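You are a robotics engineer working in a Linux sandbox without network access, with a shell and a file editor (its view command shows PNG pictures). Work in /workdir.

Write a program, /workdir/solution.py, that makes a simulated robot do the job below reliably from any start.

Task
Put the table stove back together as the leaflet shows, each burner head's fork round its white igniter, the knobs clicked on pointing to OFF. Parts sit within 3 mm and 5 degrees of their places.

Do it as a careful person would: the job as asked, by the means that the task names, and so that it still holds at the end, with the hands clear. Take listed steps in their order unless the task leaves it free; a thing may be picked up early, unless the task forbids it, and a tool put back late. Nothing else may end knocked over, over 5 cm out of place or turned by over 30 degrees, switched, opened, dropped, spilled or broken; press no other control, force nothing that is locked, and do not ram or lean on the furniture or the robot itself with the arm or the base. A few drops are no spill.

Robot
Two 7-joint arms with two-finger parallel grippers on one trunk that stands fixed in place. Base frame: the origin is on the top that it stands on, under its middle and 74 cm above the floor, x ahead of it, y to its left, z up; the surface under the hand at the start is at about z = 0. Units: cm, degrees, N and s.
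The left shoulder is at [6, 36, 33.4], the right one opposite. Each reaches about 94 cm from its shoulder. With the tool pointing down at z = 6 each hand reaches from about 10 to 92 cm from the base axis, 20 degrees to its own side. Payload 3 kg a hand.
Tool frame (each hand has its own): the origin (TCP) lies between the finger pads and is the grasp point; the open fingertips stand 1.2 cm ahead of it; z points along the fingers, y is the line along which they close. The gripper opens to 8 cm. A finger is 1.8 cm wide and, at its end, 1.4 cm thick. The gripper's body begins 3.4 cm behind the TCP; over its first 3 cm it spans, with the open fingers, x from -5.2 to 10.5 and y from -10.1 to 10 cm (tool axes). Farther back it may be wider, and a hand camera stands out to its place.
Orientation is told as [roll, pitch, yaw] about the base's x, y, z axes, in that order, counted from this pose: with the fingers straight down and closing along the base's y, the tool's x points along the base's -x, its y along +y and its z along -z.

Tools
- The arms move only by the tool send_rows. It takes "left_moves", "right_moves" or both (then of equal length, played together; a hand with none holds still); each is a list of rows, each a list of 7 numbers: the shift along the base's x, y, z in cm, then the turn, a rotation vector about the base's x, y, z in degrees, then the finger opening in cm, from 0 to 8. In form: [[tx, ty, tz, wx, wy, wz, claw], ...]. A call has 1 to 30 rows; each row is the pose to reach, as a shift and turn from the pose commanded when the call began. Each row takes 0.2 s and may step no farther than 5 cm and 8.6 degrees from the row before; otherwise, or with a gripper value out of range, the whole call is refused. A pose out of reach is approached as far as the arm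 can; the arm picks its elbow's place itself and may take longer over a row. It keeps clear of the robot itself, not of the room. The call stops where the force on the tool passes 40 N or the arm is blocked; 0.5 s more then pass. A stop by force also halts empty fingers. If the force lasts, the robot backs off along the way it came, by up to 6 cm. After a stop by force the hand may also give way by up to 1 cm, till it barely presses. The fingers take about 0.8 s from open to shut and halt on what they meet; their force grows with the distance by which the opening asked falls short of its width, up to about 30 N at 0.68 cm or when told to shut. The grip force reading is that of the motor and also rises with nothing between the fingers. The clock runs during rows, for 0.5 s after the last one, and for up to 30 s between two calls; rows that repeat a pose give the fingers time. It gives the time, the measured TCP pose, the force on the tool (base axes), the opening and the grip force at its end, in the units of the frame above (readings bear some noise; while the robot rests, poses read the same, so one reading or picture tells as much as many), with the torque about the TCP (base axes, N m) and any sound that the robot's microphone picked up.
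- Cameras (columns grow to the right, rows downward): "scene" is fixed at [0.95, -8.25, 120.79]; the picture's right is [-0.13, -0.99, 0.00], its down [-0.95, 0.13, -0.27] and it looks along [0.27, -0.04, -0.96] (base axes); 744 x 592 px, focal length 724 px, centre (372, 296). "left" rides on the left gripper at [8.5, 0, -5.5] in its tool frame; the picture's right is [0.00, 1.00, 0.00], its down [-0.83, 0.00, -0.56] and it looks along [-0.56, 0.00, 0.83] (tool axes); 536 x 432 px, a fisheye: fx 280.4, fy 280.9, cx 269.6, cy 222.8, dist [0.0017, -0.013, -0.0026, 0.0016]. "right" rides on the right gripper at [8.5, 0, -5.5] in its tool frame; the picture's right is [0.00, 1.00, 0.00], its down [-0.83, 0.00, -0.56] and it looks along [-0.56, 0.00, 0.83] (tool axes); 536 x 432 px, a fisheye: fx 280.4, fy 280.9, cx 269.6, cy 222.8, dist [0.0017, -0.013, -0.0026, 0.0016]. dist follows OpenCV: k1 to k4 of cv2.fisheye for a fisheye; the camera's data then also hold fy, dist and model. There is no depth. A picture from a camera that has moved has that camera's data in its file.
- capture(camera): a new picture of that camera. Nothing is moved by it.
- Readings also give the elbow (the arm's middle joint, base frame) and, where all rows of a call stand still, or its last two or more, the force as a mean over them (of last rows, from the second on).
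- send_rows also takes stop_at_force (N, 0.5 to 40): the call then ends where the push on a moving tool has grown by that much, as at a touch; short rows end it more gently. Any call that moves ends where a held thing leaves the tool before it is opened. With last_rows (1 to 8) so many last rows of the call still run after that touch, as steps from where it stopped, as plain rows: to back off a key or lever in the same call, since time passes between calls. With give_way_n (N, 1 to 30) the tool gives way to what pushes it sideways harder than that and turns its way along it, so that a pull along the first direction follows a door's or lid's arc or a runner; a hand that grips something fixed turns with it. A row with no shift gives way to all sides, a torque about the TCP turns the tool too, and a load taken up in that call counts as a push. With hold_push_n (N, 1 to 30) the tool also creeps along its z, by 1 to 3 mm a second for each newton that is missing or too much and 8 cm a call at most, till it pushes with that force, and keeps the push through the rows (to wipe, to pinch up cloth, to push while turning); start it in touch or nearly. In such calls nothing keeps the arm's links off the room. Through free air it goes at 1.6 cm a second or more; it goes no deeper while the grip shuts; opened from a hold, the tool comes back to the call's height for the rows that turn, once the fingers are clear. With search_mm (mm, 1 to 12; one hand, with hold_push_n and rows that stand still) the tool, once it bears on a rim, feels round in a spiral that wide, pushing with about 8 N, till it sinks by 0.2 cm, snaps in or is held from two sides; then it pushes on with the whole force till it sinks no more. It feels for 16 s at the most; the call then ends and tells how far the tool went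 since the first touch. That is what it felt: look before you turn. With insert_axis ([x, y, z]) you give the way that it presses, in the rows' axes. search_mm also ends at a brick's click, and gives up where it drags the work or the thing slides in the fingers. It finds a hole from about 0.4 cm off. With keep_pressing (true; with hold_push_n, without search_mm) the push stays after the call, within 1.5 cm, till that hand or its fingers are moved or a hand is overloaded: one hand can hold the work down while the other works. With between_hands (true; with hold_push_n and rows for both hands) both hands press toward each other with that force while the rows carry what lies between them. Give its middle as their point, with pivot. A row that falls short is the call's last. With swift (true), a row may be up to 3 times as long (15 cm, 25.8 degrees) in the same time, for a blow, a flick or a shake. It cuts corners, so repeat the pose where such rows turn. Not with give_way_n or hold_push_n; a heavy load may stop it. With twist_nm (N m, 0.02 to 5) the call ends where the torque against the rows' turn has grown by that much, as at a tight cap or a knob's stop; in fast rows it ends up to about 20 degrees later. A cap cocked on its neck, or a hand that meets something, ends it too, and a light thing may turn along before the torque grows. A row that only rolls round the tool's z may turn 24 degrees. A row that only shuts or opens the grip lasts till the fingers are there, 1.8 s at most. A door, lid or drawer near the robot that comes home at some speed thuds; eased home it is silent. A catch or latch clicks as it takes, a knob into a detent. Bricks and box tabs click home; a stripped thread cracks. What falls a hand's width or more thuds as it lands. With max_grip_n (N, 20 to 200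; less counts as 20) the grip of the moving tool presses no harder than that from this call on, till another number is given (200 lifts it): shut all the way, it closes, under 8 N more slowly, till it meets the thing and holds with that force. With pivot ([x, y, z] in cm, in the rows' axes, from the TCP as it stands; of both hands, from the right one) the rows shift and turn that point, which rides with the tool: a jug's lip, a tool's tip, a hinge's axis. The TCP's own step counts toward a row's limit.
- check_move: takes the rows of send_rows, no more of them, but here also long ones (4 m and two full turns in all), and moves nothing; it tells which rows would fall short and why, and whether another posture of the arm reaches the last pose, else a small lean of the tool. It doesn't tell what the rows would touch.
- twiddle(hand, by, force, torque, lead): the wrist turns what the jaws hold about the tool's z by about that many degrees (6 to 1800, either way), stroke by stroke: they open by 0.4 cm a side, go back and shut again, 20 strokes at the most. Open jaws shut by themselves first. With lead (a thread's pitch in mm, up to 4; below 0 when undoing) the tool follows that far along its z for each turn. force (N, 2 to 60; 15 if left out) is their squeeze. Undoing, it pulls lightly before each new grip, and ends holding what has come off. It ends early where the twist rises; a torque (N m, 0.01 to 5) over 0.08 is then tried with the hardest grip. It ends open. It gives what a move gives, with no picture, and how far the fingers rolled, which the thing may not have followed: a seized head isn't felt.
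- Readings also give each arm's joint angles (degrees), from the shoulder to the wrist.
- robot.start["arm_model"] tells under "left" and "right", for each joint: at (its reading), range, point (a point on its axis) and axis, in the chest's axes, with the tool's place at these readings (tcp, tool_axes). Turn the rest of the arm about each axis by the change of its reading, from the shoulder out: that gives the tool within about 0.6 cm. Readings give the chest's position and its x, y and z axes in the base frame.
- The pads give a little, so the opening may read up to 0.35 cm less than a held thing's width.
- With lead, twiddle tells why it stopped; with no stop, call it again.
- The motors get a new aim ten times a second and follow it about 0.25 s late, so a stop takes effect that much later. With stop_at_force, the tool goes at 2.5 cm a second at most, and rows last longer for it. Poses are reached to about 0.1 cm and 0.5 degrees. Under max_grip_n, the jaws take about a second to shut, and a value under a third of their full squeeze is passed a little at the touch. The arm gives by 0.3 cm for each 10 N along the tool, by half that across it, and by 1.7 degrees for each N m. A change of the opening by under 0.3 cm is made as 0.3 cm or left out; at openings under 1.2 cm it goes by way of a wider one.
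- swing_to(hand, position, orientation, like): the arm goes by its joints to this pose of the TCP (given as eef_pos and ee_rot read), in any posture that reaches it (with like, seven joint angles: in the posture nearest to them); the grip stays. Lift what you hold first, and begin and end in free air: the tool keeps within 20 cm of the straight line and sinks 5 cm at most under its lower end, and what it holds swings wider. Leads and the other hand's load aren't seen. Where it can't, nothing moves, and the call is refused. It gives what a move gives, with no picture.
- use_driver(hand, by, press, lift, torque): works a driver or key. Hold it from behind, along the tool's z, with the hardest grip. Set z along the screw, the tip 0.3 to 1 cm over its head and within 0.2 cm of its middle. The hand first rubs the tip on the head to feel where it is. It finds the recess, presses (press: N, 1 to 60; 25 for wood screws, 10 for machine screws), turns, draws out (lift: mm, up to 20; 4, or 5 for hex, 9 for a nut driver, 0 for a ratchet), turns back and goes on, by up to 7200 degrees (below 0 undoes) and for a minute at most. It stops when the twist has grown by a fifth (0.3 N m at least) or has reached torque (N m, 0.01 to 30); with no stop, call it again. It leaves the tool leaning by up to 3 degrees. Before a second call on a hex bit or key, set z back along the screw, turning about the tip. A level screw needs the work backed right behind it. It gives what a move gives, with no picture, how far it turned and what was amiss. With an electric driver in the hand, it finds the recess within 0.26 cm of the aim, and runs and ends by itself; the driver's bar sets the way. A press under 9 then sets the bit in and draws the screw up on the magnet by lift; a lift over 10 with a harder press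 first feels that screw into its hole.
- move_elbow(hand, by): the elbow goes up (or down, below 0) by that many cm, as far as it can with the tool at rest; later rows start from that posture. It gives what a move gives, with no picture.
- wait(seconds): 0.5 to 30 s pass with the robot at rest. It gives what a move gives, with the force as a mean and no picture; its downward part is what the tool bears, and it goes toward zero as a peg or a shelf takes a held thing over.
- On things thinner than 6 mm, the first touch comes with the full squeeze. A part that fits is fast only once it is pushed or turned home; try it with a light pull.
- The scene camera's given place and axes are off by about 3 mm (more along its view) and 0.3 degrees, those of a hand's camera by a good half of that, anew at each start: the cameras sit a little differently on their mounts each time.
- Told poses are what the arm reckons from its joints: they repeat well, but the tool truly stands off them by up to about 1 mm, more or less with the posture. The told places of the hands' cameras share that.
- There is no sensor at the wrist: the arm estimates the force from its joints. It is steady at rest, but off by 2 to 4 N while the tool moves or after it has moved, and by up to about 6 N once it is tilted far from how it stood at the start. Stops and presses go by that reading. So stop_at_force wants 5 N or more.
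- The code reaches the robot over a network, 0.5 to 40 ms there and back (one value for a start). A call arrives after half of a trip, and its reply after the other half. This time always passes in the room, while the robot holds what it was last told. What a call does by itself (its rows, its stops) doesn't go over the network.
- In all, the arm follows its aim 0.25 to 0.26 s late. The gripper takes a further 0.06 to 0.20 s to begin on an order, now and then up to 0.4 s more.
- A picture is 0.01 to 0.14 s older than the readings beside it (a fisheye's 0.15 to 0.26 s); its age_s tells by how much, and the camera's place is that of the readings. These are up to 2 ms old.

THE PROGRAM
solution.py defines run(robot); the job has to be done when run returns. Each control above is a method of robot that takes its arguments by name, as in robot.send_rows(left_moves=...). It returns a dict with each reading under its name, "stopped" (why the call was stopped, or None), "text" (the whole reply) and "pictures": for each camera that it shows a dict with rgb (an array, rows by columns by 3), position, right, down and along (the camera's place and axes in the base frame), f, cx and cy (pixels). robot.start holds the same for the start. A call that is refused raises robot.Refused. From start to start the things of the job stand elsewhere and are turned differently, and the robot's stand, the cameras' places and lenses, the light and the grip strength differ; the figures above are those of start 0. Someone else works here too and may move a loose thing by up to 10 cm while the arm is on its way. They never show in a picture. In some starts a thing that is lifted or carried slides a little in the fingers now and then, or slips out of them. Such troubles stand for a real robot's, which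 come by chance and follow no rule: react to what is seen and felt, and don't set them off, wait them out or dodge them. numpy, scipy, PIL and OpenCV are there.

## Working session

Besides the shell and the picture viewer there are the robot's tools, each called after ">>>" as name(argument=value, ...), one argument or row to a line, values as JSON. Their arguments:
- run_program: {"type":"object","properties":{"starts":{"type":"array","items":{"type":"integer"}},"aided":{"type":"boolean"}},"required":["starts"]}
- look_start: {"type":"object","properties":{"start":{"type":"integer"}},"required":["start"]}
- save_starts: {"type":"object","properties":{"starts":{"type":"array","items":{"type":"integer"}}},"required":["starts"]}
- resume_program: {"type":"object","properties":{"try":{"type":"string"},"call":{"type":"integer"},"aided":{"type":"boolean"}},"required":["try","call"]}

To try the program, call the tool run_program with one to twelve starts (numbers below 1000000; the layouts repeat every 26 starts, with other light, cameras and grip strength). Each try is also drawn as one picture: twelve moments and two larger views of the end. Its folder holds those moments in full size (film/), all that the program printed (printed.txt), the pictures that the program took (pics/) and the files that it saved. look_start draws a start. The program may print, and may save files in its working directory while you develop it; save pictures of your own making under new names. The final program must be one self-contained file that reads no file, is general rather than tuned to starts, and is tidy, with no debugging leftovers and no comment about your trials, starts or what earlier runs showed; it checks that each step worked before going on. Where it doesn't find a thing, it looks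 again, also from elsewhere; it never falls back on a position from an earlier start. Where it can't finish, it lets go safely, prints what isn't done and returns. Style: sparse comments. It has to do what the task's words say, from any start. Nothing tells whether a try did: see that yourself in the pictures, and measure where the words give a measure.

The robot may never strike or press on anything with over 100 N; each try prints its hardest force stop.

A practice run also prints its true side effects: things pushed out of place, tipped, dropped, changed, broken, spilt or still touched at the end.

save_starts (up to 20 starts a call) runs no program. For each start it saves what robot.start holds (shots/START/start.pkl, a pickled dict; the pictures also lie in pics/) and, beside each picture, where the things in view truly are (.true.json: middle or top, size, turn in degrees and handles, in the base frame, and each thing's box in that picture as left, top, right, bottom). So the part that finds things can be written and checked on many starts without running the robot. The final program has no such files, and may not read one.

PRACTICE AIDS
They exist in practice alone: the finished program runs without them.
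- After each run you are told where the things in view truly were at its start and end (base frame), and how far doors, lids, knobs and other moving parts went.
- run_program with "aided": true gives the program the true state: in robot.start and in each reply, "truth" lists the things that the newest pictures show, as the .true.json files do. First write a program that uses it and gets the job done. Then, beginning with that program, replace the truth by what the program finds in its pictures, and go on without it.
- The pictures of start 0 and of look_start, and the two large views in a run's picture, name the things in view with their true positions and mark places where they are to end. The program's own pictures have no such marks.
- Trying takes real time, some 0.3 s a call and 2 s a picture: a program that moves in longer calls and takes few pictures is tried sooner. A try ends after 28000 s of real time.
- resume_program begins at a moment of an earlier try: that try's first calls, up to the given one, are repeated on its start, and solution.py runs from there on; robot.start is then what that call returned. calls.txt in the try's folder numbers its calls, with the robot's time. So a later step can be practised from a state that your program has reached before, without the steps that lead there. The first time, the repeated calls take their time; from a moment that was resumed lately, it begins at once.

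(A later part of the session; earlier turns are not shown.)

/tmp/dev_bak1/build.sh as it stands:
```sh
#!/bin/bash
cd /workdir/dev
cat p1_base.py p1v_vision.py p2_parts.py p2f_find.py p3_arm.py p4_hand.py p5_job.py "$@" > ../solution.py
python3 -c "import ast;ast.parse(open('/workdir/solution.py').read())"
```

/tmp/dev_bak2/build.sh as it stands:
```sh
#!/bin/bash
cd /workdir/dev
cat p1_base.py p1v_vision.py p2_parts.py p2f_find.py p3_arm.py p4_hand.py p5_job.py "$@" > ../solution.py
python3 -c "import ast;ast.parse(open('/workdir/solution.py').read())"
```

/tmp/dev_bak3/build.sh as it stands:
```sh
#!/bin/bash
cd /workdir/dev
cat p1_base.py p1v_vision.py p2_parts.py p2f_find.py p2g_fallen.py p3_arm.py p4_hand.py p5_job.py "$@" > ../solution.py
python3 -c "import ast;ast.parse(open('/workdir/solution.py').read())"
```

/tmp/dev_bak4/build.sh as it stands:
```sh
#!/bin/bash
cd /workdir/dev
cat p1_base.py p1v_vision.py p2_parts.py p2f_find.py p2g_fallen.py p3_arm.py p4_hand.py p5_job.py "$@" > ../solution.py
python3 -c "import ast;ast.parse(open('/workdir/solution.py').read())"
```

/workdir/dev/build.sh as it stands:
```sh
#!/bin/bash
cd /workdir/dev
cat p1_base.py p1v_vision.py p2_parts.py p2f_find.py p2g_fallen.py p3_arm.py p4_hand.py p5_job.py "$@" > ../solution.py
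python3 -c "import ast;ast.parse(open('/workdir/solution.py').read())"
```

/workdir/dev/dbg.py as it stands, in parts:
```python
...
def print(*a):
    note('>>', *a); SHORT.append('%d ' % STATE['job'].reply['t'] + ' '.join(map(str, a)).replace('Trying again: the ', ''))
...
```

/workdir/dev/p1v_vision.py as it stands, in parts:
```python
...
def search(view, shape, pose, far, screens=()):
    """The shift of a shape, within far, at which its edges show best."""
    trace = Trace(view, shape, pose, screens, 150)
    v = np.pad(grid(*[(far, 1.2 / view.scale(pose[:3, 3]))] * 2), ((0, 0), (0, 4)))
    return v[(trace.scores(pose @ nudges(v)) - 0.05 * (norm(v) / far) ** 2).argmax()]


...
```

```bash
cd /workdir/runs && awk '/DROP large burner head/{f=1} f' 028_start197/trace.txt | cut -c1-190 | head -62
```

```text
 188.0 >> Trying again: DROP large burner head.
 209.1   #27 rims [62.52 32.18] [array([70.38, 28.97,  1.44])]
 250.6 stove [43.03  2.84] 0.3 score 0.94 cpu 0.8
 250.6 parts cpu 21 [('lhead', [70.0, 29.0], 0.49), ('shead', [21.0, -51.0], 0.92), ('lcrown', [19.0, -11.0], 1.2), ('scrown', [8.0, 21.0], 1.02), ('lcap', [34.0, 54.0], 1.17), ('scap', [46.
 250.6 PLAN large burner head [70.43 28.99  0.  ] left 330 [0.   0.   1.35] -46 cpu 19.6
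 287.3   #36 match large burner head 0.68 err [-0.    0.03 -0.  ] yaw 179.7 tilt 0.0/180 true [69.6, 29.3, 0.9]
 294.2   #37 locate 0.59 moved [-0.02  0.02] -0.28
 296.9      send_rows left [69.9  29.53  3.28] F [-0.2, 1.3, 2.6] gap 5.15 | the force on the tool changed by as much as was asked; the commanded p | []
 296.9 >> Trying again: the fingers did not get down to the large burner head.
 300.6 PLAN large burner head [70.22 29.07  0.  ] left 330 [0.   0.   1.35] -46 cpu 18.2
 322.0   #38 match large burner head 0.68 err [ 0.02  0.06 -0.  ] yaw -179.9 tilt 0.0/180 true [69.6, 29.2, 0.9]
 326.8   #39 locate 0.59 moved [-0.04  0.06] -0.11
 333.4 >> Trying again: the fingers missed the large burner head.
 336.4 PLAN large burner head [70.22 28.92  0.  ] left 330 [0.   0.   1.35] -46 cpu 14.9
 354.4   #40 match large burner head 0.67 err [0.   0.08 0.  ] yaw 178.6 tilt 0.0/180 true [70.1, 29.8, 0.9]
 359.9   #41 locate 0.58 moved [-0.04  0.05] -0.48
 362.6      send_rows left [70.45 30.1   3.3 ] F [0.2, 1.9, 1.7] gap 5.15 | the force on the tool changed by as much as was asked; the commanded p | []
 362.6 >> Trying again: the fingers did not get down to the large burner head.
 366.3 PLAN large burner head [70.73 29.59  0.  ] left 330 [0.   0.   1.35] -46 cpu 16.6
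 386.0   #42 match large burner head 0.68 err [0.02 0.04 0.  ] yaw 180.0 tilt 0.0/180 true [70.1, 29.8, 0.9]
 390.0   #43 locate 0.57 moved [-0.04  0.05] -1.00
 393.4      send_rows left [70.44 30.15  3.77] F [0.4, 2.1, 4.3] gap 2.5 | the force on the tool passed its limit at 40 N (the readings are from  | []
 394.8 >> Trying again: the fingers missed the large burner head.
 397.7 PLAN none large burner head
 397.7 PLAN large pan support [55.29 36.84  0.  ] left 225 [-4.4  0.   3.4] 0 cpu 0.5
 421.4   #44 match large pan support 0.81 err [ 0.01 -0.02  0.  ] yaw 0.1 tilt 0.0/0 true [55.6, 36.3, 2.6]
 423.9   #45 locate 0.84 moved [-0.02 -0.02] -0.11
 432.8   #46 inspect large pan support 0.78 err [-0.03  0.02  0.03] yaw -0.1 tilt 0.2/0 true [55.6, 36.2, 16.1] gap 0.6 n 1 col 1.00
 441.2      send_rows left [55.1  45.21  4.55] F [-0.4, 0.7, -1.9] gap 0.6 | the force on the tool changed by as much as was asked; the commanded p | []
 444.3 >> Trying again: the large burner head was hard to get at.
 466.4   #47 rims [70.74 29.56] [array([69.69, 28.54,  2.31]), array([50.32, 16.42, 10.54])]
 484.7   #50 unravel large burner head [69.69 28.54  2.31] 2 0.61 err [ 0.09 -0.04 -0.04] yaw -179.8 tilt 179.6/180 true [69.3, 28.9, 0.9] cpu 21
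 484.7 PLAN none large burner head
 484.7 >> Trying again: the large burner head was hard to get at.
 531.7   #52 rims [69.96 28.55] [array([69.95, 28.43,  1.78])]
 549.2   #55 unravel large burner head [69.95 28.43  1.78] 2 0.61 err [ 0.05 -0.04 -0.02] yaw -179.9 tilt 179.5/180 true [69.3, 28.9, 0.9] cpu 19
 549.2 PLAN large burner head [69.92 28.55  1.78] left 195 [0.   0.   0.25] -46 cpu 10.0
 549.2 >> Trying again: the large burner head was hard to get at.
 596.4   #57 rims [69.92 28.55] [array([70.16, 28.36,  1.42])]
 629.6 stove [43.07  2.78] 0.3 score 0.93 cpu 0.7
 629.6 parts cpu 17 [('lhead', [70.0, 28.0], 0.48), ('shead', [21.0, -51.0], 0.93), ('lcrown', [19.0, -11.0], 1.21), ('scrown', [8.0, 21.0], 1.02), ('lcap', [34.0, 54.0], 1.19), ('scap', [46
 629.6 PLAN none large burner head
 629.6 >> Trying again: the large burner head was hard to get at.
 676.0   #66 rims [70.13 28.45] [array([70.03, 28.49,  1.8 ])]
 696.9   #69 unravel large burner head [70.03 28.49  1.8 ] 2 0.62 err [ 0.03 -0.04  0.01] yaw -179.9 tilt 179.7/180 true [69.3, 28.9, 0.9] cpu 26
 696.9 PLAN none large burner head
 696.9 >> Trying again: the large burner head was hard to get at.
 743.9   #71 rims [69.9  28.56] [array([69.94, 28.49,  2.03])]
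 763.0   #74 unravel large burner head [69.94 28.49  2.03] 2 0.61 err [ 0.07 -0.05  0.01] yaw -179.6 tilt 179.8/180 true [69.3, 28.9, 0.9] cpu 25
 763.0 PLAN none large burner head
 763.0 >> Trying again: the large burner head was hard to get at.
 810.4   #76 rims [69.94 28.54] [array([69.85, 28.54,  2.07])]
 828.6   #79 unravel large burner head [69.85 28.54  2.07] 2 0.61 err [ 0.09 -0.01 -0.03] yaw -179.9 tilt 179.6/180 true [69.3, 28.9, 0.9] cpu 20
 828.6 PLAN none large burner head
 828.6 >> Trying again: the large burner head was hard to get at.
 828.6 >> Stopping: the large burner head could not be fitted.
 859.7 >> Not done: large burner head, small burner head, large flame crown, small flame crown, large burner cap, small burner cap, large pan support, small pan support, coffee pot ring, gas
```

```bash
cd /workdir/runs && grep -B12 -E "cap does not go home|crown does not sit right" 028_start199/trace.txt | cut -c1-170; grep -B7 "crown does not go home" 028_start199/trace.txt | cut -c1-170
```

```text
 904.2   #91 locate 0.35 moved [0.03 0.07] -0.00
 912.4   #92 inspect large flame crown 0.68 err [ 0.03 -0.04  0.02] yaw 0.0 tilt 0.4/0 true [46.3, -35.4, 14.1] gap 5.58 n 1 col 1.00
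 919.2   #93 inspect large flame crown 0.65 err [0.1  0.01 0.04] yaw 0.0 tilt 0.0/1 true [44.9, 10.9, 14.7] gap 5.58 n 1 col 1.00
 919.2   #93 sight_stove 0.84 moved [-0.04  0.04] -0.04
 919.2   #93 sight 0.50 moved [-0.01 -0.02] -0.00
 921.8   #94 inspect large flame crown 0.60 err [ 0.13 -0.03 -0.02] yaw 0.0 tilt 0.3/1 true [44.9, 11.0, 11.0] gap 5.58 n 1 col 1.00
 926.7      send_rows right [45.03 10.97  9.13] F [-0.1, 0.2, 0.4] gap 5.58 | the force on the tool changed by as much as was asked; the commanded p | []
 926.7   home True [-0.02  0.04  0.27]
 930.9   #95 sight_stove 0.83 moved [ 0.   -0.02] -0.04
 930.9   #95 verify large flame crown 0.45 err [-0.12 -0.05 -0.47] yaw 0.0 tilt 6.7/7 true [44.9, 11.1, 8.5] gap 6.36 n 1 col 1.00
 945.2   #96 sight_stove 0.88 moved [-0.01 -0.03] -0.07
 945.2   #96 verify large flame crown 0.52 err [ 0.02 -0.09 -0.05] yaw 0.0 tilt 5.0/7 true [44.9, 11.1, 8.5] gap 7.96 n 3 col 1.00
 945.2 >> Trying again: the large flame crown does not sit right.
--
1408.6   #159 sight 0.44 moved [ 0.02 -0.02] -0.00
1411.2   #160 inspect large burner cap 0.68 err [-0.01 -0.03  0.03] yaw 0.0 tilt 0.2/1 true [44.9, 11.0, 11.7] gap 5.69 n 1 col 1.00
1415.9      send_rows left [45.14 10.87 10.03] F [0.4, 1.8, -0.4] gap 5.69 | the force on the tool changed by as much as was asked; the commanded p | []
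1415.9   home False [ 0.09 -0.04  0.55]
1418.2   #161 inspect large burner cap 0.60 err [ 0.04  0.01 -0.  ] yaw 0.0 tilt 0.3/0 true [44.9, 11.0, 12.9] gap 5.69 n 1 col 1.00
1420.8   #162 inspect large burner cap 0.67 err [ 0.03 -0.04  0.  ] yaw 0.0 tilt 0.1/0 true [45.0, 10.9, 15.4] gap 5.69 n 1 col 1.00
1420.8   #162 sight_stove 0.91 moved [-0.01  0.03] 0.01
1420.8   #162 sight 0.44 moved [0.03 0.02] -0.00
1423.5   #163 inspect large burner cap 0.61 err [ 0.04  0.02 -0.03] yaw 0.0 tilt 0.1/0 true [44.9, 11.0, 11.7] gap 5.69 n 1 col 1.00
1427.8      send_rows left [45.05 10.87 10.07] F [0.2, -0.4, -0.8] gap 5.69 | the force on the tool changed by as much as was asked; the commanded p | []
1427.8   home False [ 0.01 -0.05  0.58]
1430.2   #164 inspect large burner cap 0.60 err [ 0.04 -0.06 -0.02] yaw 0.0 tilt 0.4/0 true [44.9, 11.1, 12.9] gap 5.69 n 1 col 1.00
1430.2 >> Trying again: the large burner cap does not go home.
1311.7   #144 inspect small flame crown 0.70 err [ 0.04  0.04 -0.08] yaw 0.0 tilt 0.1/1 true [45.2, -9.1, 14.8] gap 4.1 n 1 col 1.00
1311.7   #144 sight_stove 0.81 moved [-0.02  0.01] 0.03
1311.7   #144 sight 0.61 moved [ 0.01 -0.01] 0.08
1314.3   #145 inspect small flame crown 0.66 err [0.06 0.03 0.01] yaw 0.0 tilt 0.3/1 true [45.1, -9.1, 11.0] gap 4.1 n 1 col 1.00
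1319.1      send_rows left [45.22 -9.16  9.38] F [-1.1, 0.5, 0.1] gap 4.1 | the force on the tool changed by as much as was asked; the commanded p | []
1319.1   home False [ 0.03 -0.05  0.5 ]
1321.5   #146 inspect small flame crown 0.67 err [ 0.02  0.04 -0.08] yaw 0.0 tilt 0.6/1 true [45.2, -9.1, 12.2] gap 4.1 n 1 col 1.00
1321.5 >> Trying again: the small flame crown does not go home.
```

```bash
cd /workdir/runs && for r in 022 023 026 027 028; do echo "$r home True $(cat ${r}_*/trace.txt | grep -c 'home True') False $(cat ${r}_*/trace.txt | grep -c 'home False') notgo $(cat ${r}_*/trace.txt | grep -c 'does not go home') notsit $(cat ${r}_*/trace.txt | grep -c 'does not sit')"; done; python3 - <<'E'
import glob,re
for f in sorted(glob.glob('/workdir/runs/02[23678]_*/trace.txt')):
    name='';seq=[]
    for l in open(f):
        m=re.search(r'inspect (.*?) \d\.\d\d err \[(.*?)\].*true \[(.*?)\]',l)
        if m: name=m[1]; err=m[2]
        m=re.search(r'home (True|False) \[(.*?)\]',l)
        if m:
            if m[1]=='False' or seq: seq.append(m[1][0]+'['+' '.join(m[2].split())+']')
            if m[1]=='True' and seq: print(f.split('/')[3],name,*seq); seq=[]
E
```

```text
022 home True 0 False 0 notgo 0 notsit 0
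023 home True 0 False 0 notgo 2 notsit 0
026 home True 156 False 11 notgo 0 notsit 0
027 home True 54 False 15 notgo 4 notsit 0
028 home True 53 False 6 notgo 2 notsit 1
026_start161 large burner head F[0.05 -0.05 0.32] F[0.06 -0.03 0.39] T[0.03 -0.05 0.17]
026_start161 large flame crown F[0.05 -0.01 0.46] F[0.04 -0.06 0.46] T[0.01 0. -0.]
026_start164 small flame crown F[-0.01 -0.09 0.48] T[0. -0.04 -0.04]
026_start164 large burner cap F[0.05 0.01 0.47] T[0.05 -0.05 0.01]
026_start169 small burner cap F[0.06 -0.04 0.54] F[0.04 0. 0.56] T[0.05 -0. -0.]
026_start170 small flame crown F[-0. 0.09 0.48] T[0.02 -0.06 0.01]
026_start171 small flame crown F[0.03 0.04 0.46] T[0.01 0.06 0.02]
026_start181 small burner cap F[0.04 0. 0.33] T[-0.01 -0.05 0.]
027_start190 small drip pan F[-0.06 -0.09 1.14] F[-0. -0.08 1.02] F[0.03 -0.03 1.05] T[0.07 -0.06 0.07]
027_start190 large flame crown F[0.05 -0.06 0.45] T[0.07 -0.02 -0.02]
027_start190 small flame crown F[0.08 -0.07 0.44] F[0.06 0. 0.44] T[0.02 -0. -0.04]
027_start192 large drip pan F[-0.03 -0.01 1.08] F[0. -0.05 0.96] F[0. -0.08 0.69] T[0.03 0.05 0.01]
027_start192 small drip pan F[0.02 0. 0.91] F[0.03 -0.02 0.95] F[0.03 0.07 0.95] T[-0.03 0.05 0.09]
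027_start195 small flame crown F[0.02 0.07 0.45] F[-0.02 0.03 0.51] F[0.08 -0.02 0.45] T[0.05 0.02 -0.01]
028_start199 small flame crown F[0.02 -0.08 0.51] F[-0.01 -0.02 0.48] F[0.03 -0.05 0.5] T[0.05 -0.05 -0.02]
028_start199 large burner cap F[0. 0.01 0.6] F[0.09 -0.04 0.55] F[0.01 -0.05 0.58] T[-0.03 -0.03 0.03]
```

```bash
cd /workdir/dev && ./build.sh && cp ../solution.py /tmp/solution_v1.py && md5sum ../solution.py && grep -c "" ../solution.py && grep -nE "truth|open\(|pickle|DROP" ../solution.py
```

```text
bbc327c78168b51535becf53666f0c66  ../solution.py
1621
```

>>> run_program(
  starts=[1014,1015,1016,1017,1018,1019,1020,1021,1022,1023,1024,1025],
)

```text
start 1014: the program ran to its end; ended at 742 s after 484 calls; force stops 0; side effects: none; picture: runs/029_start1014/film.png
truly, at the start (base frame, cm): table stove middle [42.4, -6.1, 4.0], turned -92.0 degrees; large drip pan middle [12.2, 17.1, 0.7], turned -132.0 degrees; large burner head middle [38.6, 41.6, 0.9], turned -65.0 degrees; large flame crown middle [45.0, -39.8, 0.6], turned -4.0 degrees; large burner cap middle [52.0, 36.7, 0.7], turned 11.0 degrees; large pan support middle [52.7, 23.4, 2.6], turned -174.0 degrees; small drip pan middle [28.1, -51.1, 0.7], turned 109.0 degrees; small burner head middle [57.1, -61.2, 0.9], turned 167.0 degrees; small flame crown middle [22.6, -20.2, 0.6], turned 88.0 degrees; small burner cap middle [49.0, -29.8, 0.7], turned 84.0 degrees; small pan support middle [63.3, -38.6, 2.6], turned -4.0 degrees; coffee pot ring middle [23.0, -29.6, 0.6], turned -96.0 degrees; gas knob middle [12.2, -12.2, 1.4], turned 127.0 degrees; gas knob middle [37.0, -36.2, 1.4], turned 57.0 degrees; leaflet middle [67.2, -7.9, 13.3], turned -91.0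 degrees
truly, at the end (base frame, cm): table stove middle [42.4, -6.1, 4.0], turned -92.0 degrees; large drip pan middle [44.1, 3.7, 6.7], turned -92.0 degrees; large burner head middle [44.7, 3.6, 7.2], turned -91.0 degrees; large flame crown middle [44.0, 3.6, 8.2], turned 69.0 degrees; large burner cap middle [44.0, 3.6, 8.9], turned -14.0 degrees; large pan support middle [44.0, 3.6, 8.6], turned 88.0 degrees; small drip pan middle [43.2, -16.3, 6.7], turned -92.0 degrees; small burner head middle [43.9, -16.4, 7.2], turned -92.0 degrees; small flame crown middle [43.3, -16.4, 8.2], turned 100.0 degrees; small burner cap middle [43.3, -16.4, 8.9], turned 113.0 degrees; small pan support middle [43.4, -16.3, 8.6], turned 88.0 degrees; coffee pot ring middle [43.4, -16.3, 11.1], turned -9.0 degrees; gas knob middle [33.8, -2.1, 7.5], turned -92.0 degrees; gas knob middle [33.5, -9.3, 7.5], turned -92.0 degrees
Trying again: the small drip pan is no longer where it was.
Trying again: the small burner cap slipped out of the fingers.
The stove is together.

start 1015: the program ran to its end; ended at 748 s after 475 calls; force stops 0; side effects: none; picture: runs/029_start1015/film.png
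truly, at the start (base frame, cm): table stove middle [41.8, 2.0, 4.0], turned -90.0 degrees; large drip pan middle [28.9, 33.3, 0.7], turned 108.0 degrees; large burner head middle [28.2, 52.2, 0.9], turned 56.0 degrees; large flame crown middle [24.4, -2.2, 0.6], turned -178.0 degrees; large burner cap middle [47.0, 53.1, 0.7], turned -171.0 degrees; large pan support middle [50.3, 34.7, 2.6], turned -104.0 degrees; small drip pan middle [29.9, -27.9, 0.7], turned -122.0 degrees; small burner head middle [36.5, -51.2, 0.9], turned 96.0 degrees; small flame crown middle [14.1, 9.2, 0.6], turned 151.0 degrees; small burner cap middle [39.0, -43.0, 0.7], turned -84.0 degrees; small pan support middle [54.4, -35.9, 2.6], turned 112.0 degrees; coffee pot ring middle [12.4, -7.0, 0.6], turned 160.0 degrees; gas knob middle [22.4, 14.9, 1.4], turned -124.0 degrees; gas knob middle [17.7, -16.6, 1.4], turned -20.0 degrees; leaflet middle [65.8, -0.7, 13.3], turned -88.0 degrees
truly, at the end (base frame, cm): table stove middle [41.8, 2.0, 4.0], turned -90.0 degrees; large drip pan middle [43.0, 11.7, 6.7], turned -90.0 degrees; large burner head middle [43.6, 11.7, 7.2], turned -90.0 degrees; large flame crown middle [43.0, 11.7, 8.2], turned 167.0 degrees; large burner cap middle [43.0, 11.7, 8.9], turned 70.0 degrees; large pan support middle [43.1, 11.8, 8.6], turned 90.0 degrees; small drip pan middle [43.0, -8.3, 6.7], turned -90.0 degrees; small burner head middle [43.7, -8.2, 7.2], turned -90.0 degrees; small flame crown middle [43.0, -8.3, 8.2], turned 16.0 degrees; small burner cap middle [43.0, -8.3, 8.9], turned -69.0 degrees; small pan support middle [43.0, -8.2, 8.6], turned -180.0 degrees; coffee pot ring middle [43.0, -8.2, 11.1], turned -110.0 degrees;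 gas knob middle [33.0, 5.6, 7.5], turned -90.0 degrees; gas knob middle [33.0, -1.6, 7.5], turned -89.0 degrees
Trying again: the large drip pan is no longer where it was.
Trying again: the small burner head has to be taken another way.
The stove is together.

start 1016: the program ran to its end; ended at 652 s after 441 calls; force stops 0; side effects: none; picture: runs/029_start1016/film.png
truly, at the start (base frame, cm): table stove middle [41.8, 2.0, 4.0], turned -90.0 degrees; large drip pan middle [21.6, 34.4, 0.7], turned -126.0 degrees; large burner head middle [37.1, 54.4, 0.9], turned 49.0 degrees; large flame crown middle [14.6, -16.7, 0.6], turned -91.0 degrees; large burner cap middle [52.7, 48.5, 0.7], turned 17.0 degrees; large pan support middle [41.3, 33.0, 2.6], turned -89.0 degrees; small drip pan middle [31.9, -33.4, 0.7], turned -13.0 degrees; small burner head middle [43.6, -21.6, 0.9], turned 78.0 degrees; small flame crown middle [16.2, 12.8, 0.6], turned 117.0 degrees; small burner cap middle [57.9, -43.0, 0.7], turned 137.0 degrees; small pan support middle [61.0, -30.0, 2.6], turned 2.0 degrees; coffee pot ring middle [24.4, -7.4, 0.6], turned 87.0 degrees; gas knob middle [23.0, 10.4, 1.4], turned 58.0 degrees; gas knob middle [29.7, -22.6, 1.4], turned -57.0 degrees; leaflet middle [66.1, 6.0, 13.3], turned -88.0 degrees
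truly, at the end (base frame, cm): table stove middle [41.8, 2.0, 4.0], turned -90.0 degrees; large drip pan middle [42.9, 11.7, 6.7], turned -90.0 degrees; large burner head middle [43.6, 11.7, 7.2], turned -90.0 degrees; large flame crown middle [42.9, 11.8, 8.2], turned 29.0 degrees; large burner cap middle [42.9, 11.7, 8.9], turned -72.0 degrees; large pan support middle [43.1, 11.6, 8.6], turned 180.0 degrees; small drip pan middle [43.0, -8.4, 6.7], turned -90.0 degrees; small burner head middle [43.6, -8.3, 7.2], turned -90.0 degrees; small flame crown middle [43.0, -8.3, 8.2], turned 72.0 degrees; small burner cap middle [43.0, -8.4, 8.9], turned -177.0 degrees; small pan support middle [43.0, -8.3, 8.6], turned 90.0 degrees; coffee pot ring middle [43.0, -8.4, 11.1], turned 103.0 degrees; gas knob middle [33.0, 5.6, 7.5], turned -90.0 degrees; gas knob middle [33.0, -1.6, 7.5], turned -90.0 degrees
Trying again: the small burner head has to be taken another way.
The stove is together.

start 1017: the program ran to its end; ended at 646 s after 415 calls; force stops 0; side effects: none; picture: runs/029_start1017/film.png
truly, at the start (base frame, cm): table stove middle [41.8, -8.0, 4.0], turned -90.0 degrees; large drip pan middle [12.6, 10.8, 0.7], turned 171.0 degrees; large burner head middle [27.1, 32.3, 0.9], turned -178.0 degrees; large flame crown middle [16.9, -26.1, 0.6], turned 66.0 degrees; large burner cap middle [26.9, 17.9, 0.7], turned 110.0 degrees; large pan support middle [48.5, 22.0, 2.6], turned -92.0 degrees; small drip pan middle [30.7, -39.8, 0.7], turned 11.0 degrees; small burner head middle [16.6, -43.4, 0.9], turned 19.0 degrees; small flame crown middle [14.2, -9.9, 0.6], turned 18.0 degrees; small burner cap middle [37.6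, -58.5, 0.7], turned -72.0 degrees; small pan support middle [57.7, -37.7, 2.6], turned 87.0 degrees; coffee pot ring middle [24.1, -12.9, 0.6], turned -87.0 degrees; gas knob middle [25.0, -26.4, 1.4], turned -161.0 degrees; gas knob middle [41.9, -33.6, 1.4], turned -11.0 degrees; leaflet middle [67.4, -8.0, 13.3], turned -90.0 degrees
truly, at the end (base frame, cm): table stove middle [41.8, -8.0, 4.0], turned -90.0 degrees; large drip pan middle [43.1, 1.8, 6.7], turned -90.0 degrees; large burner head middle [43.7, 1.7, 7.2], turned -90.0 degrees; large flame crown middle [43.0, 1.6, 8.2], turned 6.0 degrees; large burner cap middle [43.0, 1.6, 8.9], turned 95.0 degrees; large pan support middle [43.0, 1.7, 8.6], turned -180.0 degrees; small drip pan middle [42.9, -18.3, 6.7], turned -90.0 degrees; small burner head middle [43.6, -18.3, 7.2], turned -90.0 degrees; small flame crown middle [43.0, -18.3, 8.2], turned 48.0 degrees; small burner cap middle [43.0, -18.3, 8.9], turned -12.0 degrees; small pan support middle [43.1, -18.4, 8.6], turned 180.0 degrees; coffee pot ring middle [43.1, -18.4, 11.1], turned -73.0 degrees; gas knob middle [33.0, -11.6, 7.5], turned -90.0 degrees; gas knob middle [33.0, -4.4, 7.5], turned -90.0 degrees
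The stove is together.

start 1018: the program ran to its end; ended at 581 s after 394 calls; force stops 0; side effects: none; picture: runs/029_start1018/film.png
truly, at the start (base frame, cm): table stove middle [43.3, -0.3, 4.0], turned -88.0 degrees; large drip pan middle [21.2, 32.9, 0.7], turned -170.0 degrees; large burner head middle [47.2, 49.8, 0.9], turned 83.0 degrees; large flame crown middle [17.8, -18.6, 0.6], turned 62.0 degrees; large burner cap middle [58.6, 44.9, 0.7], turned -115.0 degrees; large pan support middle [46.2, 31.3, 2.6], turned 175.0 degrees; small drip pan middle [34.1, -31.7, 0.7], turned 6.0 degrees; small burner head middle [33.4, -43.9, 0.9], turned -4.0 degrees; small flame crown middle [17.1, 18.8, 0.6], turned 174.0 degrees; small burner cap middle [50.8, -49.0, 0.7], turned -62.0 degrees; small pan support middle [49.6, -33.9, 2.6], turned -12.0 degrees; coffee pot ring middle [19.1, 7.2, 0.6], turned -29.0 degrees; gas knob middle [15.6, -7.4, 1.4], turned -17.0 degrees; gas knob middle [26.1, -15.5, 1.4], turned -59.0 degrees; leaflet middle [67.6, 0.1, 13.3], turned -90.0 degrees
truly, at the end (base frame, cm): table stove middle [43.3, -0.3, 4.0], turned -88.0 degrees; large drip pan middle [44.3, 9.5, 6.7], turned -88.0 degrees; large burner head middle [45.0, 9.4, 7.2], turned -88.0 degrees; large flame crown middle [44.4, 9.4, 8.2], turned 93.0 degrees; large burner cap middle [44.3, 9.3, 8.9], turned 171.0 degrees; large pan support middle [44.4, 9.4, 8.6], turned -88.0 degrees; small drip pan middle [44.9, -10.6, 6.7], turned -89.0 degrees; small burner head middle [45.5, -10.6, 7.2], turned -89.0 degrees; small flame crown middle [44.9, -10.6, 8.2], turned 131.0 degrees; small burner cap middle [44.9, -10.5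, 8.9], turned -15.0 degrees; small pan support middle [45.0, -10.6, 8.6], turned 1.0 degrees; coffee pot ring middle [44.9, -10.6, 11.1], turned 137.0 degrees; gas knob middle [34.5, 3.0, 7.5], turned -89.0 degrees; gas knob middle [34.7, -4.2, 7.5], turned -88.0 degrees
The stove is together.

start 1019: the program ran to its end; ended at 651 s after 427 calls; force stops 0; side effects: none; picture: runs/029_start1019/film.png
truly, at the start (base frame, cm): table stove middle [43.6, 2.5, 4.0], turned -90.0 degrees; large drip pan middle [21.0, 33.7, 0.7], turned -158.0 degrees; large flame crown middle [25.2, -20.2, 0.6], turned 157.0 degrees; large burner cap middle [35.6, 46.5, 0.7], turned 165.0 degrees; large pan support middle [43.6, 32.2, 2.6], turned -99.0 degrees; small drip pan middle [21.9, -34.2, 0.7], turned 60.0 degrees; small burner head middle [21.3, -48.0, 0.9], turned 53.0 degrees; small flame crown middle [22.8, -5.3, 0.6], turned 53.0 degrees; small burner cap middle [47.1, -50.1, 0.7], turned 161.0 degrees; small pan support middle [46.1, -28.5, 2.6], turned -101.0 degrees; coffee pot ring middle [24.3, 7.9, 0.6], turned -139.0 degrees; gas knob middle [20.2, 20.6, 1.4], turned -91.0 degrees; gas knob middle [25.5, -11.6, 1.4], turned -180.0 degrees; leaflet middle [67.4, 2.0, 13.3], turned -90.0 degrees
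truly, at the end (base frame, cm): table stove middle [43.6, 2.5, 4.0], turned -90.0 degrees; large drip pan middle [44.8, 12.2, 6.7], turned -89.0 degrees; large burner head middle [45.5, 12.3, 7.2], turned -90.0 degrees; large flame crown middle [44.8, 12.2, 8.2], turned -52.0 degrees; large burner cap middle [44.9, 12.2, 8.9], turned 75.0 degrees; large pan support middle [44.9, 12.3, 8.6], turned 0.0 degrees; small drip pan middle [44.9, -7.8, 6.7], turned -89.0 degrees; small burner head middle [45.6, -7.8, 7.2], turned -90.0 degrees; small flame crown middle [44.9, -7.8, 8.2], turned 68.0 degrees; small burner cap middle [44.9, -7.8, 8.9], turned -170.0 degrees; small pan support middle [44.9, -7.8, 8.6], turned -89.0 degrees; coffee pot ring middle [45.0, -7.8, 11.1], turned -153.0 degrees; gas knob middle [34.9, 6.1, 7.5], turned -90.0 degrees; gas knob middle [34.9, -1.1, 7.5], turned -90.0 degrees
Trying again: the small burner head has to be taken another way.
The stove is together.

start 1020: the program ran to its end; ended at 632 s after 414 calls; force stops 0; side effects: none; picture: runs/029_start1020/film.png
truly, at the start (base frame, cm): table stove middle [41.9, 2.7, 4.0], turned -93.0 degrees; large drip pan middle [29.0, 32.5, 0.7], turned -160.0 degrees; large burner head middle [31.6, 50.7, 0.9], turned -58.0 degrees; large flame crown middle [14.4, -8.3, 0.6], turned 76.0 degrees; large burner cap middle [49.7, 46.7, 0.7], turned -91.0 degrees; large pan support middle [46.9, 32.5, 2.6], turned -90.0 degrees; small drip pan middle [10.0, -19.5, 0.7], turned -176.0 degrees; small burner head middle [36.7, -44.5, 0.9], turned 126.0 degrees; small flame crown middle [22.5, 16.6, 0.6], turned 51.0 degrees; small burner cap middle [40.6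, -27.9, 0.7], turned 31.0 degrees; small pan support middle [60.9, -28.7, 2.6], turned -97.0 degrees; coffee pot ring middle [12.5, 2.7, 0.6], turned -27.0 degrees; gas knob middle [25.0, -1.8, 1.4], turned 73.0 degrees; gas knob middle [25.5, -20.7, 1.4], turned -79.0 degrees; leaflet middle [66.1, 1.9, 13.3], turned -90.0 degrees
truly, at the end (base frame, cm): table stove middle [41.9, 2.7, 4.0], turned -93.0 degrees; large drip pan middle [43.7, 12.3, 6.7], turned -93.0 degrees; large burner head middle [44.4, 12.2, 7.2], turned -94.0 degrees; large flame crown middle [43.7, 12.2, 8.2], turned -123.0 degrees; large burner cap middle [43.7, 12.2, 8.9], turned 161.0 degrees; large pan support middle [43.9, 12.2, 8.6], turned 177.0 degrees; small drip pan middle [42.7, -7.7, 6.7], turned -94.0 degrees; small burner head middle [43.2, -7.8, 7.2], turned -94.0 degrees; small flame crown middle [42.6, -7.8, 8.2], turned 33.0 degrees; small burner cap middle [42.7, -7.8, 8.9], turned 43.0 degrees; small pan support middle [42.6, -7.7, 8.6], turned 86.0 degrees; coffee pot ring middle [42.7, -7.7, 11.1], turned -60.0 degrees; gas knob middle [33.0, -0.5, 7.5], turned -94.0 degrees; gas knob middle [33.4, 6.7, 7.5], turned -93.0 degrees
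The stove is together.

start 1021: the program ran to its end; ended at 596 s after 403 calls; force stops 0; side effects: none; picture: runs/029_start1021/film.png
truly, at the start (base frame, cm): table stove middle [44.0, 3.5, 4.0], turned -90.0 degrees; large drip pan middle [21.7, 37.6, 0.7], turned 55.0 degrees; large burner head middle [42.8, 50.8, 0.9], turned 126.0 degrees; large flame crown middle [23.0, -3.3, 0.6], turned 4.0 degrees; large burner cap middle [64.3, 39.9, 0.7], turned 170.0 degrees; large pan support middle [46.5, 32.5, 2.6], turned -90.0 degrees; small drip pan middle [20.4, -30.9, 0.7], turned 145.0 degrees; small burner head middle [30.7, -46.6, 0.9], turned 109.0 degrees; small flame crown middle [25.3, 8.7, 0.6], turned 82.0 degrees; small burner cap middle [46.4, -46.9, 0.7], turned 17.0 degrees; small pan support middle [51.4, -32.9, 2.6], turned 11.0 degrees; coffee pot ring middle [10.4, 1.3, 0.6], turned 89.0 degrees; gas knob middle [18.8, 20.9, 1.4], turned 18.0 degrees; gas knob middle [23.0, -11.8, 1.4], turned 177.0 degrees; leaflet middle [67.4, 2.0, 13.3], turned -90.0 degrees
truly, at the end (base frame, cm): table stove middle [44.0, 3.5, 4.0], turned -90.0 degrees; large drip pan middle [45.3, 13.3, 6.7], turned -90.0 degrees; large burner head middle [46.0, 13.1, 7.2], turned -90.0 degrees; large flame crown middle [45.2, 13.1, 8.2], turned 4.0 degrees; large burner cap middle [45.3, 13.1, 8.9], turned 96.0 degrees; large pan support middle [45.3, 13.2, 8.6], turned 0.0 degrees; small drip pan middle [45.4, -6.9, 6.7], turned -89.0 degrees; small burner head middle [46.0, -6.8, 7.2], turned -89.0 degrees; small flame crown middle [45.4, -6.8, 8.2], turned 67.0 degrees; small burner cap middle [45.4, -6.9, 8.9], turned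 18.0 degrees; small pan support middle [45.4, -6.9, 8.6], turned 0.0 degrees; coffee pot ring middle [45.4, -6.8, 11.1], turned 60.0 degrees; gas knob middle [35.3, 7.0, 7.5], turned -90.0 degrees; gas knob middle [35.3, -0.2, 7.5], turned -90.0 degrees
The stove is together.

start 1022: the program ran to its end; ended at 758 s after 475 calls; force stops 0; side effects: none; picture: runs/029_start1022/film.png
truly, at the start (base frame, cm): table stove middle [43.7, -9.3, 4.0], turned -90.0 degrees; large drip pan middle [9.7, 21.0, 0.7], turned 14.0 degrees; large burner head middle [28.6, 44.2, 0.9], turned 91.0 degrees; large flame crown middle [25.3, -6.0, 0.6], turned -29.0 degrees; large burner cap middle [55.1, 40.9, 0.7], turned -23.0 degrees; large pan support middle [43.3, 21.3, 2.6], turned -67.0 degrees; small drip pan middle [22.7, -39.6, 0.7], turned -69.0 degrees; small burner head middle [37.4, -38.4, 0.9], turned -19.0 degrees; small flame crown middle [8.8, -11.3, 0.6], turned -58.0 degrees; small burner cap middle [48.7, -51.6, 0.7], turned -166.0 degrees; small pan support middle [48.6, -40.9, 2.6], turned 1.0 degrees; coffee pot ring middle [23.2, 7.4, 0.6], turned 102.0 degrees; gas knob middle [17.4, -4.4, 1.4], turned 76.0 degrees; gas knob middle [11.1, -18.3, 1.4], turned 133.0 degrees; leaflet middle [67.4, -8.0, 13.3], turned -90.0 degrees
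truly, at the end (base frame, cm): table stove middle [43.7, -9.3, 4.0], turned -90.0 degrees; large drip pan middle [44.9, 0.5, 6.7], turned -90.0 degrees; large burner head middle [45.6, 0.4, 7.2], turned -90.0 degrees; large flame crown middle [45.0, 0.3, 8.2], turned -14.0 degrees; large burner cap middle [45.0, 0.4, 8.9], turned -83.0 degrees; large pan support middle [44.9, 0.4, 8.6], turned -180.0 degrees; small drip pan middle [45.0, -19.6, 6.7], turned -90.0 degrees; small burner head middle [45.6, -19.5, 7.2], turned -90.0 degrees; small flame crown middle [45.0, -19.5, 8.2], turned 18.0 degrees; small burner cap middle [44.9, -19.4, 8.9], turned -121.0 degrees; small pan support middle [45.1, -19.5, 8.6], turned 90.0 degrees; coffee pot ring middle [45.2, -19.6, 11.1], turned -106.0 degrees; gas knob middle [35.0, -12.9, 7.5], turned -90.0 degrees; gas knob middle [34.9, -5.7, 7.5], turned -89.0 degrees
Trying again: the gas knob slipped out of the fingers.
The stove is together.

start 1023: the program ran to its end; ended at 677 s after 434 calls; force stops 0; side effects: none; picture: runs/029_start1023/film.png
truly, at the start (base frame, cm): table stove middle [36.5, 4.0, 4.0], turned -90.0 degrees; large drip pan middle [17.3, 52.5, 0.7], turned -54.0 degrees; large burner head middle [38.4, 57.0, 0.9], turned -176.0 degrees; large flame crown middle [18.3, -6.8, 0.6], turned 65.0 degrees; large burner cap middle [55.7, 42.5, 0.7], turned -70.0 degrees; large pan support middle [41.7, 36.5, 2.6], turned -92.0 degrees; small drip pan middle [28.4, -23.8, 0.7], turned -162.0 degrees; small burner head middle [32.8, -38.2, 0.9], turned 36.0 degrees; small flame crown middle [19.9, 9.0, 0.6], turned -147.0 degrees; small burner cap middle [44.9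, -39.4, 0.7], turned 98.0 degrees; small pan support middle [47.9, -26.4, 2.6], turned -74.0 degrees; coffee pot ring middle [19.0, 26.8, 0.6], turned 82.0 degrees; gas knob middle [7.6, 17.5, 1.4], turned 90.0 degrees; gas knob middle [17.2, 19.2, 1.4], turned -84.0 degrees; leaflet middle [59.7, 4.7, 13.3], turned -90.0 degrees
truly, at the end (base frame, cm): table stove middle [36.5, 4.0, 4.0], turned -90.0 degrees; large drip pan middle [37.7, 13.7, 6.7], turned -90.0 degrees; large burner head middle [38.3, 13.6, 7.2], turned -90.0 degrees; large flame crown middle [37.7, 13.6, 8.2], turned 51.0 degrees; large burner cap middle [37.7, 13.7, 8.9], turned -145.0 degrees; large pan support middle [37.7, 13.7, 8.6], turned 90.0 degrees; small drip pan middle [37.8, -6.4, 6.7], turned -90.0 degrees; small burner head middle [38.5, -6.3, 7.2], turned -90.0 degrees; small flame crown middle [37.8, -6.3, 8.2], turned 108.0 degrees; small burner cap middle [37.8, -6.4, 8.9], turned 173.0 degrees; small pan support middle [37.8, -6.3, 8.6], turned -89.0 degrees; coffee pot ring middle [37.9, -6.4, 11.1], turned 82.0 degrees; gas knob middle [27.8, 0.4, 7.5], turned -90.0 degrees; gas knob middle [27.7, 7.6, 7.5], turned -90.0 degrees
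Trying again: the gas knob has to be taken another way.
The stove is together.

start 1024: the program ran to its end; ended at 1316 s after 679 calls; force stops 0; side effects: none; picture: runs/029_start1024/film.png
truly, at the start (base frame, cm): table stove middle [43.3, -18.8, 4.0], turned -87.0 degrees; large drip pan middle [26.8, 16.2, 0.7], turned 168.0 degrees; large burner head middle [36.1, 30.8, 0.9], turned 127.0 degrees; large flame crown middle [23.8, -12.4, 0.6], turned -67.0 degrees; large burner cap middle [39.5, 18.7, 0.7], turned -173.0 degrees; large pan support middle [53.9, 15.4, 2.6], turned -104.0 degrees; small drip pan middle [18.2, -57.8, 0.7], turned -178.0 degrees; small burner head middle [29.5, -66.3, 0.9], turned 162.0 degrees; small flame crown middle [14.3, -11.2, 0.6], turned 22.0 degrees; small burner cap middle [24.1, -44.3, 0.7], turned -80.0 degrees; small pan support middle [45.2, -49.8, 2.6], turned -84.0 degrees; coffee pot ring middle [22.5, -27.9, 0.6], turned 85.0 degrees; gas knob middle [20.1, -3.2, 1.4], turned 157.0 degrees; gas knob middle [30.5, -52.2, 1.4], turned 174.0 degrees; leaflet middle [67.4, -18.0, 13.3], turned -90.0 degrees
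truly, at the end (base frame, cm): table stove middle [43.3, -18.8, 4.0], turned -87.0 degrees; large drip pan middle [44.2, -9.1, 6.7], turned -87.0 degrees; large burner head middle [44.8, -9.0, 7.2], turned -87.0 degrees; large flame crown middle [44.1, -9.1, 8.2], turned -49.0 degrees; large burner cap middle [44.1, -9.0, 8.9], turned 89.0 degrees; large pan support middle [44.1, -9.0, 8.6], turned -87.0 degrees; small drip pan middle [45.0, -28.9, 6.7], turned -87.0 degrees; small burner head middle [45.8, -29.0, 7.2], turned -87.0 degrees; small flame crown middle [45.1, -29.1, 8.2], turned 133.0 degrees; small burner cap middle [45.0, -29.1, 8.9], turned -93.0 degrees; small pan support middle [45.1, -29.0, 8.6], turned -87.0 degrees; coffee pot ring middle [45.1, -29.1, 11.1], turned -136.0 degrees; gas knob middle [34.4, -15.6, 7.5], turned -87.0 degrees; gas knob middle [34.8, -22.8, 7.5], turned -87.0 degrees
Trying again: the large burner head slipped out of the fingers.
Trying again: the small burner head slipped out of the fingers.
Trying again: the small burner head slipped out of the fingers.
Trying again: the small burner head slipped out of the fingers.
Trying again: the small burner head was hard to get at.
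Trying again: the small burner head has to be taken another way.
Trying again: the small flame crown does not go home.
The stove is together.

start 1025: the program ran to its end; ended at 659 s after 422 calls; force stops 0; side effects: none; picture: runs/029_start1025/film.png
truly, at the start (base frame, cm): table stove middle [42.2, 1.3, 4.0], turned -96.0 degrees; large drip pan middle [22.1, 42.5, 0.7], turned 152.0 degrees; large burner head middle [14.1, 18.8, 0.9], turned -89.0 degrees; large flame crown middle [13.1, -16.6, 0.6], turned 173.0 degrees; large burner cap middle [49.4, 48.1, 0.7], turned 91.0 degrees; large pan support middle [47.6, 32.9, 2.6], turned -86.0 degrees; small drip pan middle [22.5, -27.9, 0.7], turned -80.0 degrees; small burner head middle [30.1, -45.4, 0.9], turned 3.0 degrees; small flame crown middle [28.4, 28.5, 0.6], turned -171.0 degrees; small burner cap middle [33.4, -31.9, 0.7], turned -10.0 degrees; small pan support middle [48.0, -30.9, 2.6], turned -97.0 degrees; coffee pot ring middle [21.8, -8.5, 0.6], turned 72.0 degrees; gas knob middle [12.4, 0.0, 1.4], turned 163.0 degrees; gas knob middle [12.7, -9.2, 1.4], turned 78.0 degrees; leaflet middle [67.6, -0.4, 13.3], turned -90.0 degrees
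truly, at the end (base frame, cm): table stove middle [42.2, 1.3, 4.0], turned -96.0 degrees; large drip pan middle [44.4, 10.8, 6.7], turned -96.0 degrees; large burner head middle [45.1, 10.7, 7.2], turned -97.0 degrees; large flame crown middle [44.4, 10.8, 8.2], turned -163.0 degrees; large burner cap middle [44.5, 10.8, 8.9], turned 10.0 degrees; large pan support middle [44.5, 10.8, 8.6], turned -97.0 degrees; small drip pan middle [42.3, -9.1, 6.7], turned -96.0 degrees; small burner head middle [42.9, -9.1, 7.2], turned -96.0 degrees; small flame crown middle [42.3, -9.1, 8.2], turned 168.0 degrees; small burner cap middle [42.2, -9.1, 8.9], turned 28.0 degrees; small pan support middle [42.3, -9.1, 8.6], turned -6.0 degrees; coffee pot ring middle [42.3, -9.1, 11.1], turned 67.0 degrees; gas knob middle [33.1, -1.3, 7.5], turned -96.0 degrees; gas knob middle [33.8, 5.8, 7.5], turned -96.0 degrees
The stove is together.
```

```bash
cd /workdir/runs && ls 029_start1024 | head -20; cat 029_start1024/printed.txt; grep -n -i "left the tool\|thud" 029_start1024/calls.txt | cut -c1-260 | head; sed -n 1,3p 029_start1024/calls.txt | cut -c1-250
```

```text
calls.txt
film
film.png
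pics
printed.txt
solution.py
Trying again: the large burner head slipped out of the fingers.
Trying again: the small burner head slipped out of the fingers.
Trying again: the small burner head slipped out of the fingers.
Trying again: the small burner head slipped out of the fingers.
Trying again: the small burner head was hard to get at.
Trying again: the small burner head has to be taken another way.
Trying again: the small flame crown does not go home.
The stove is together.
1 1.4 s swing_to
2 3.7 s swing_to
3 6.1 s swing_to
```

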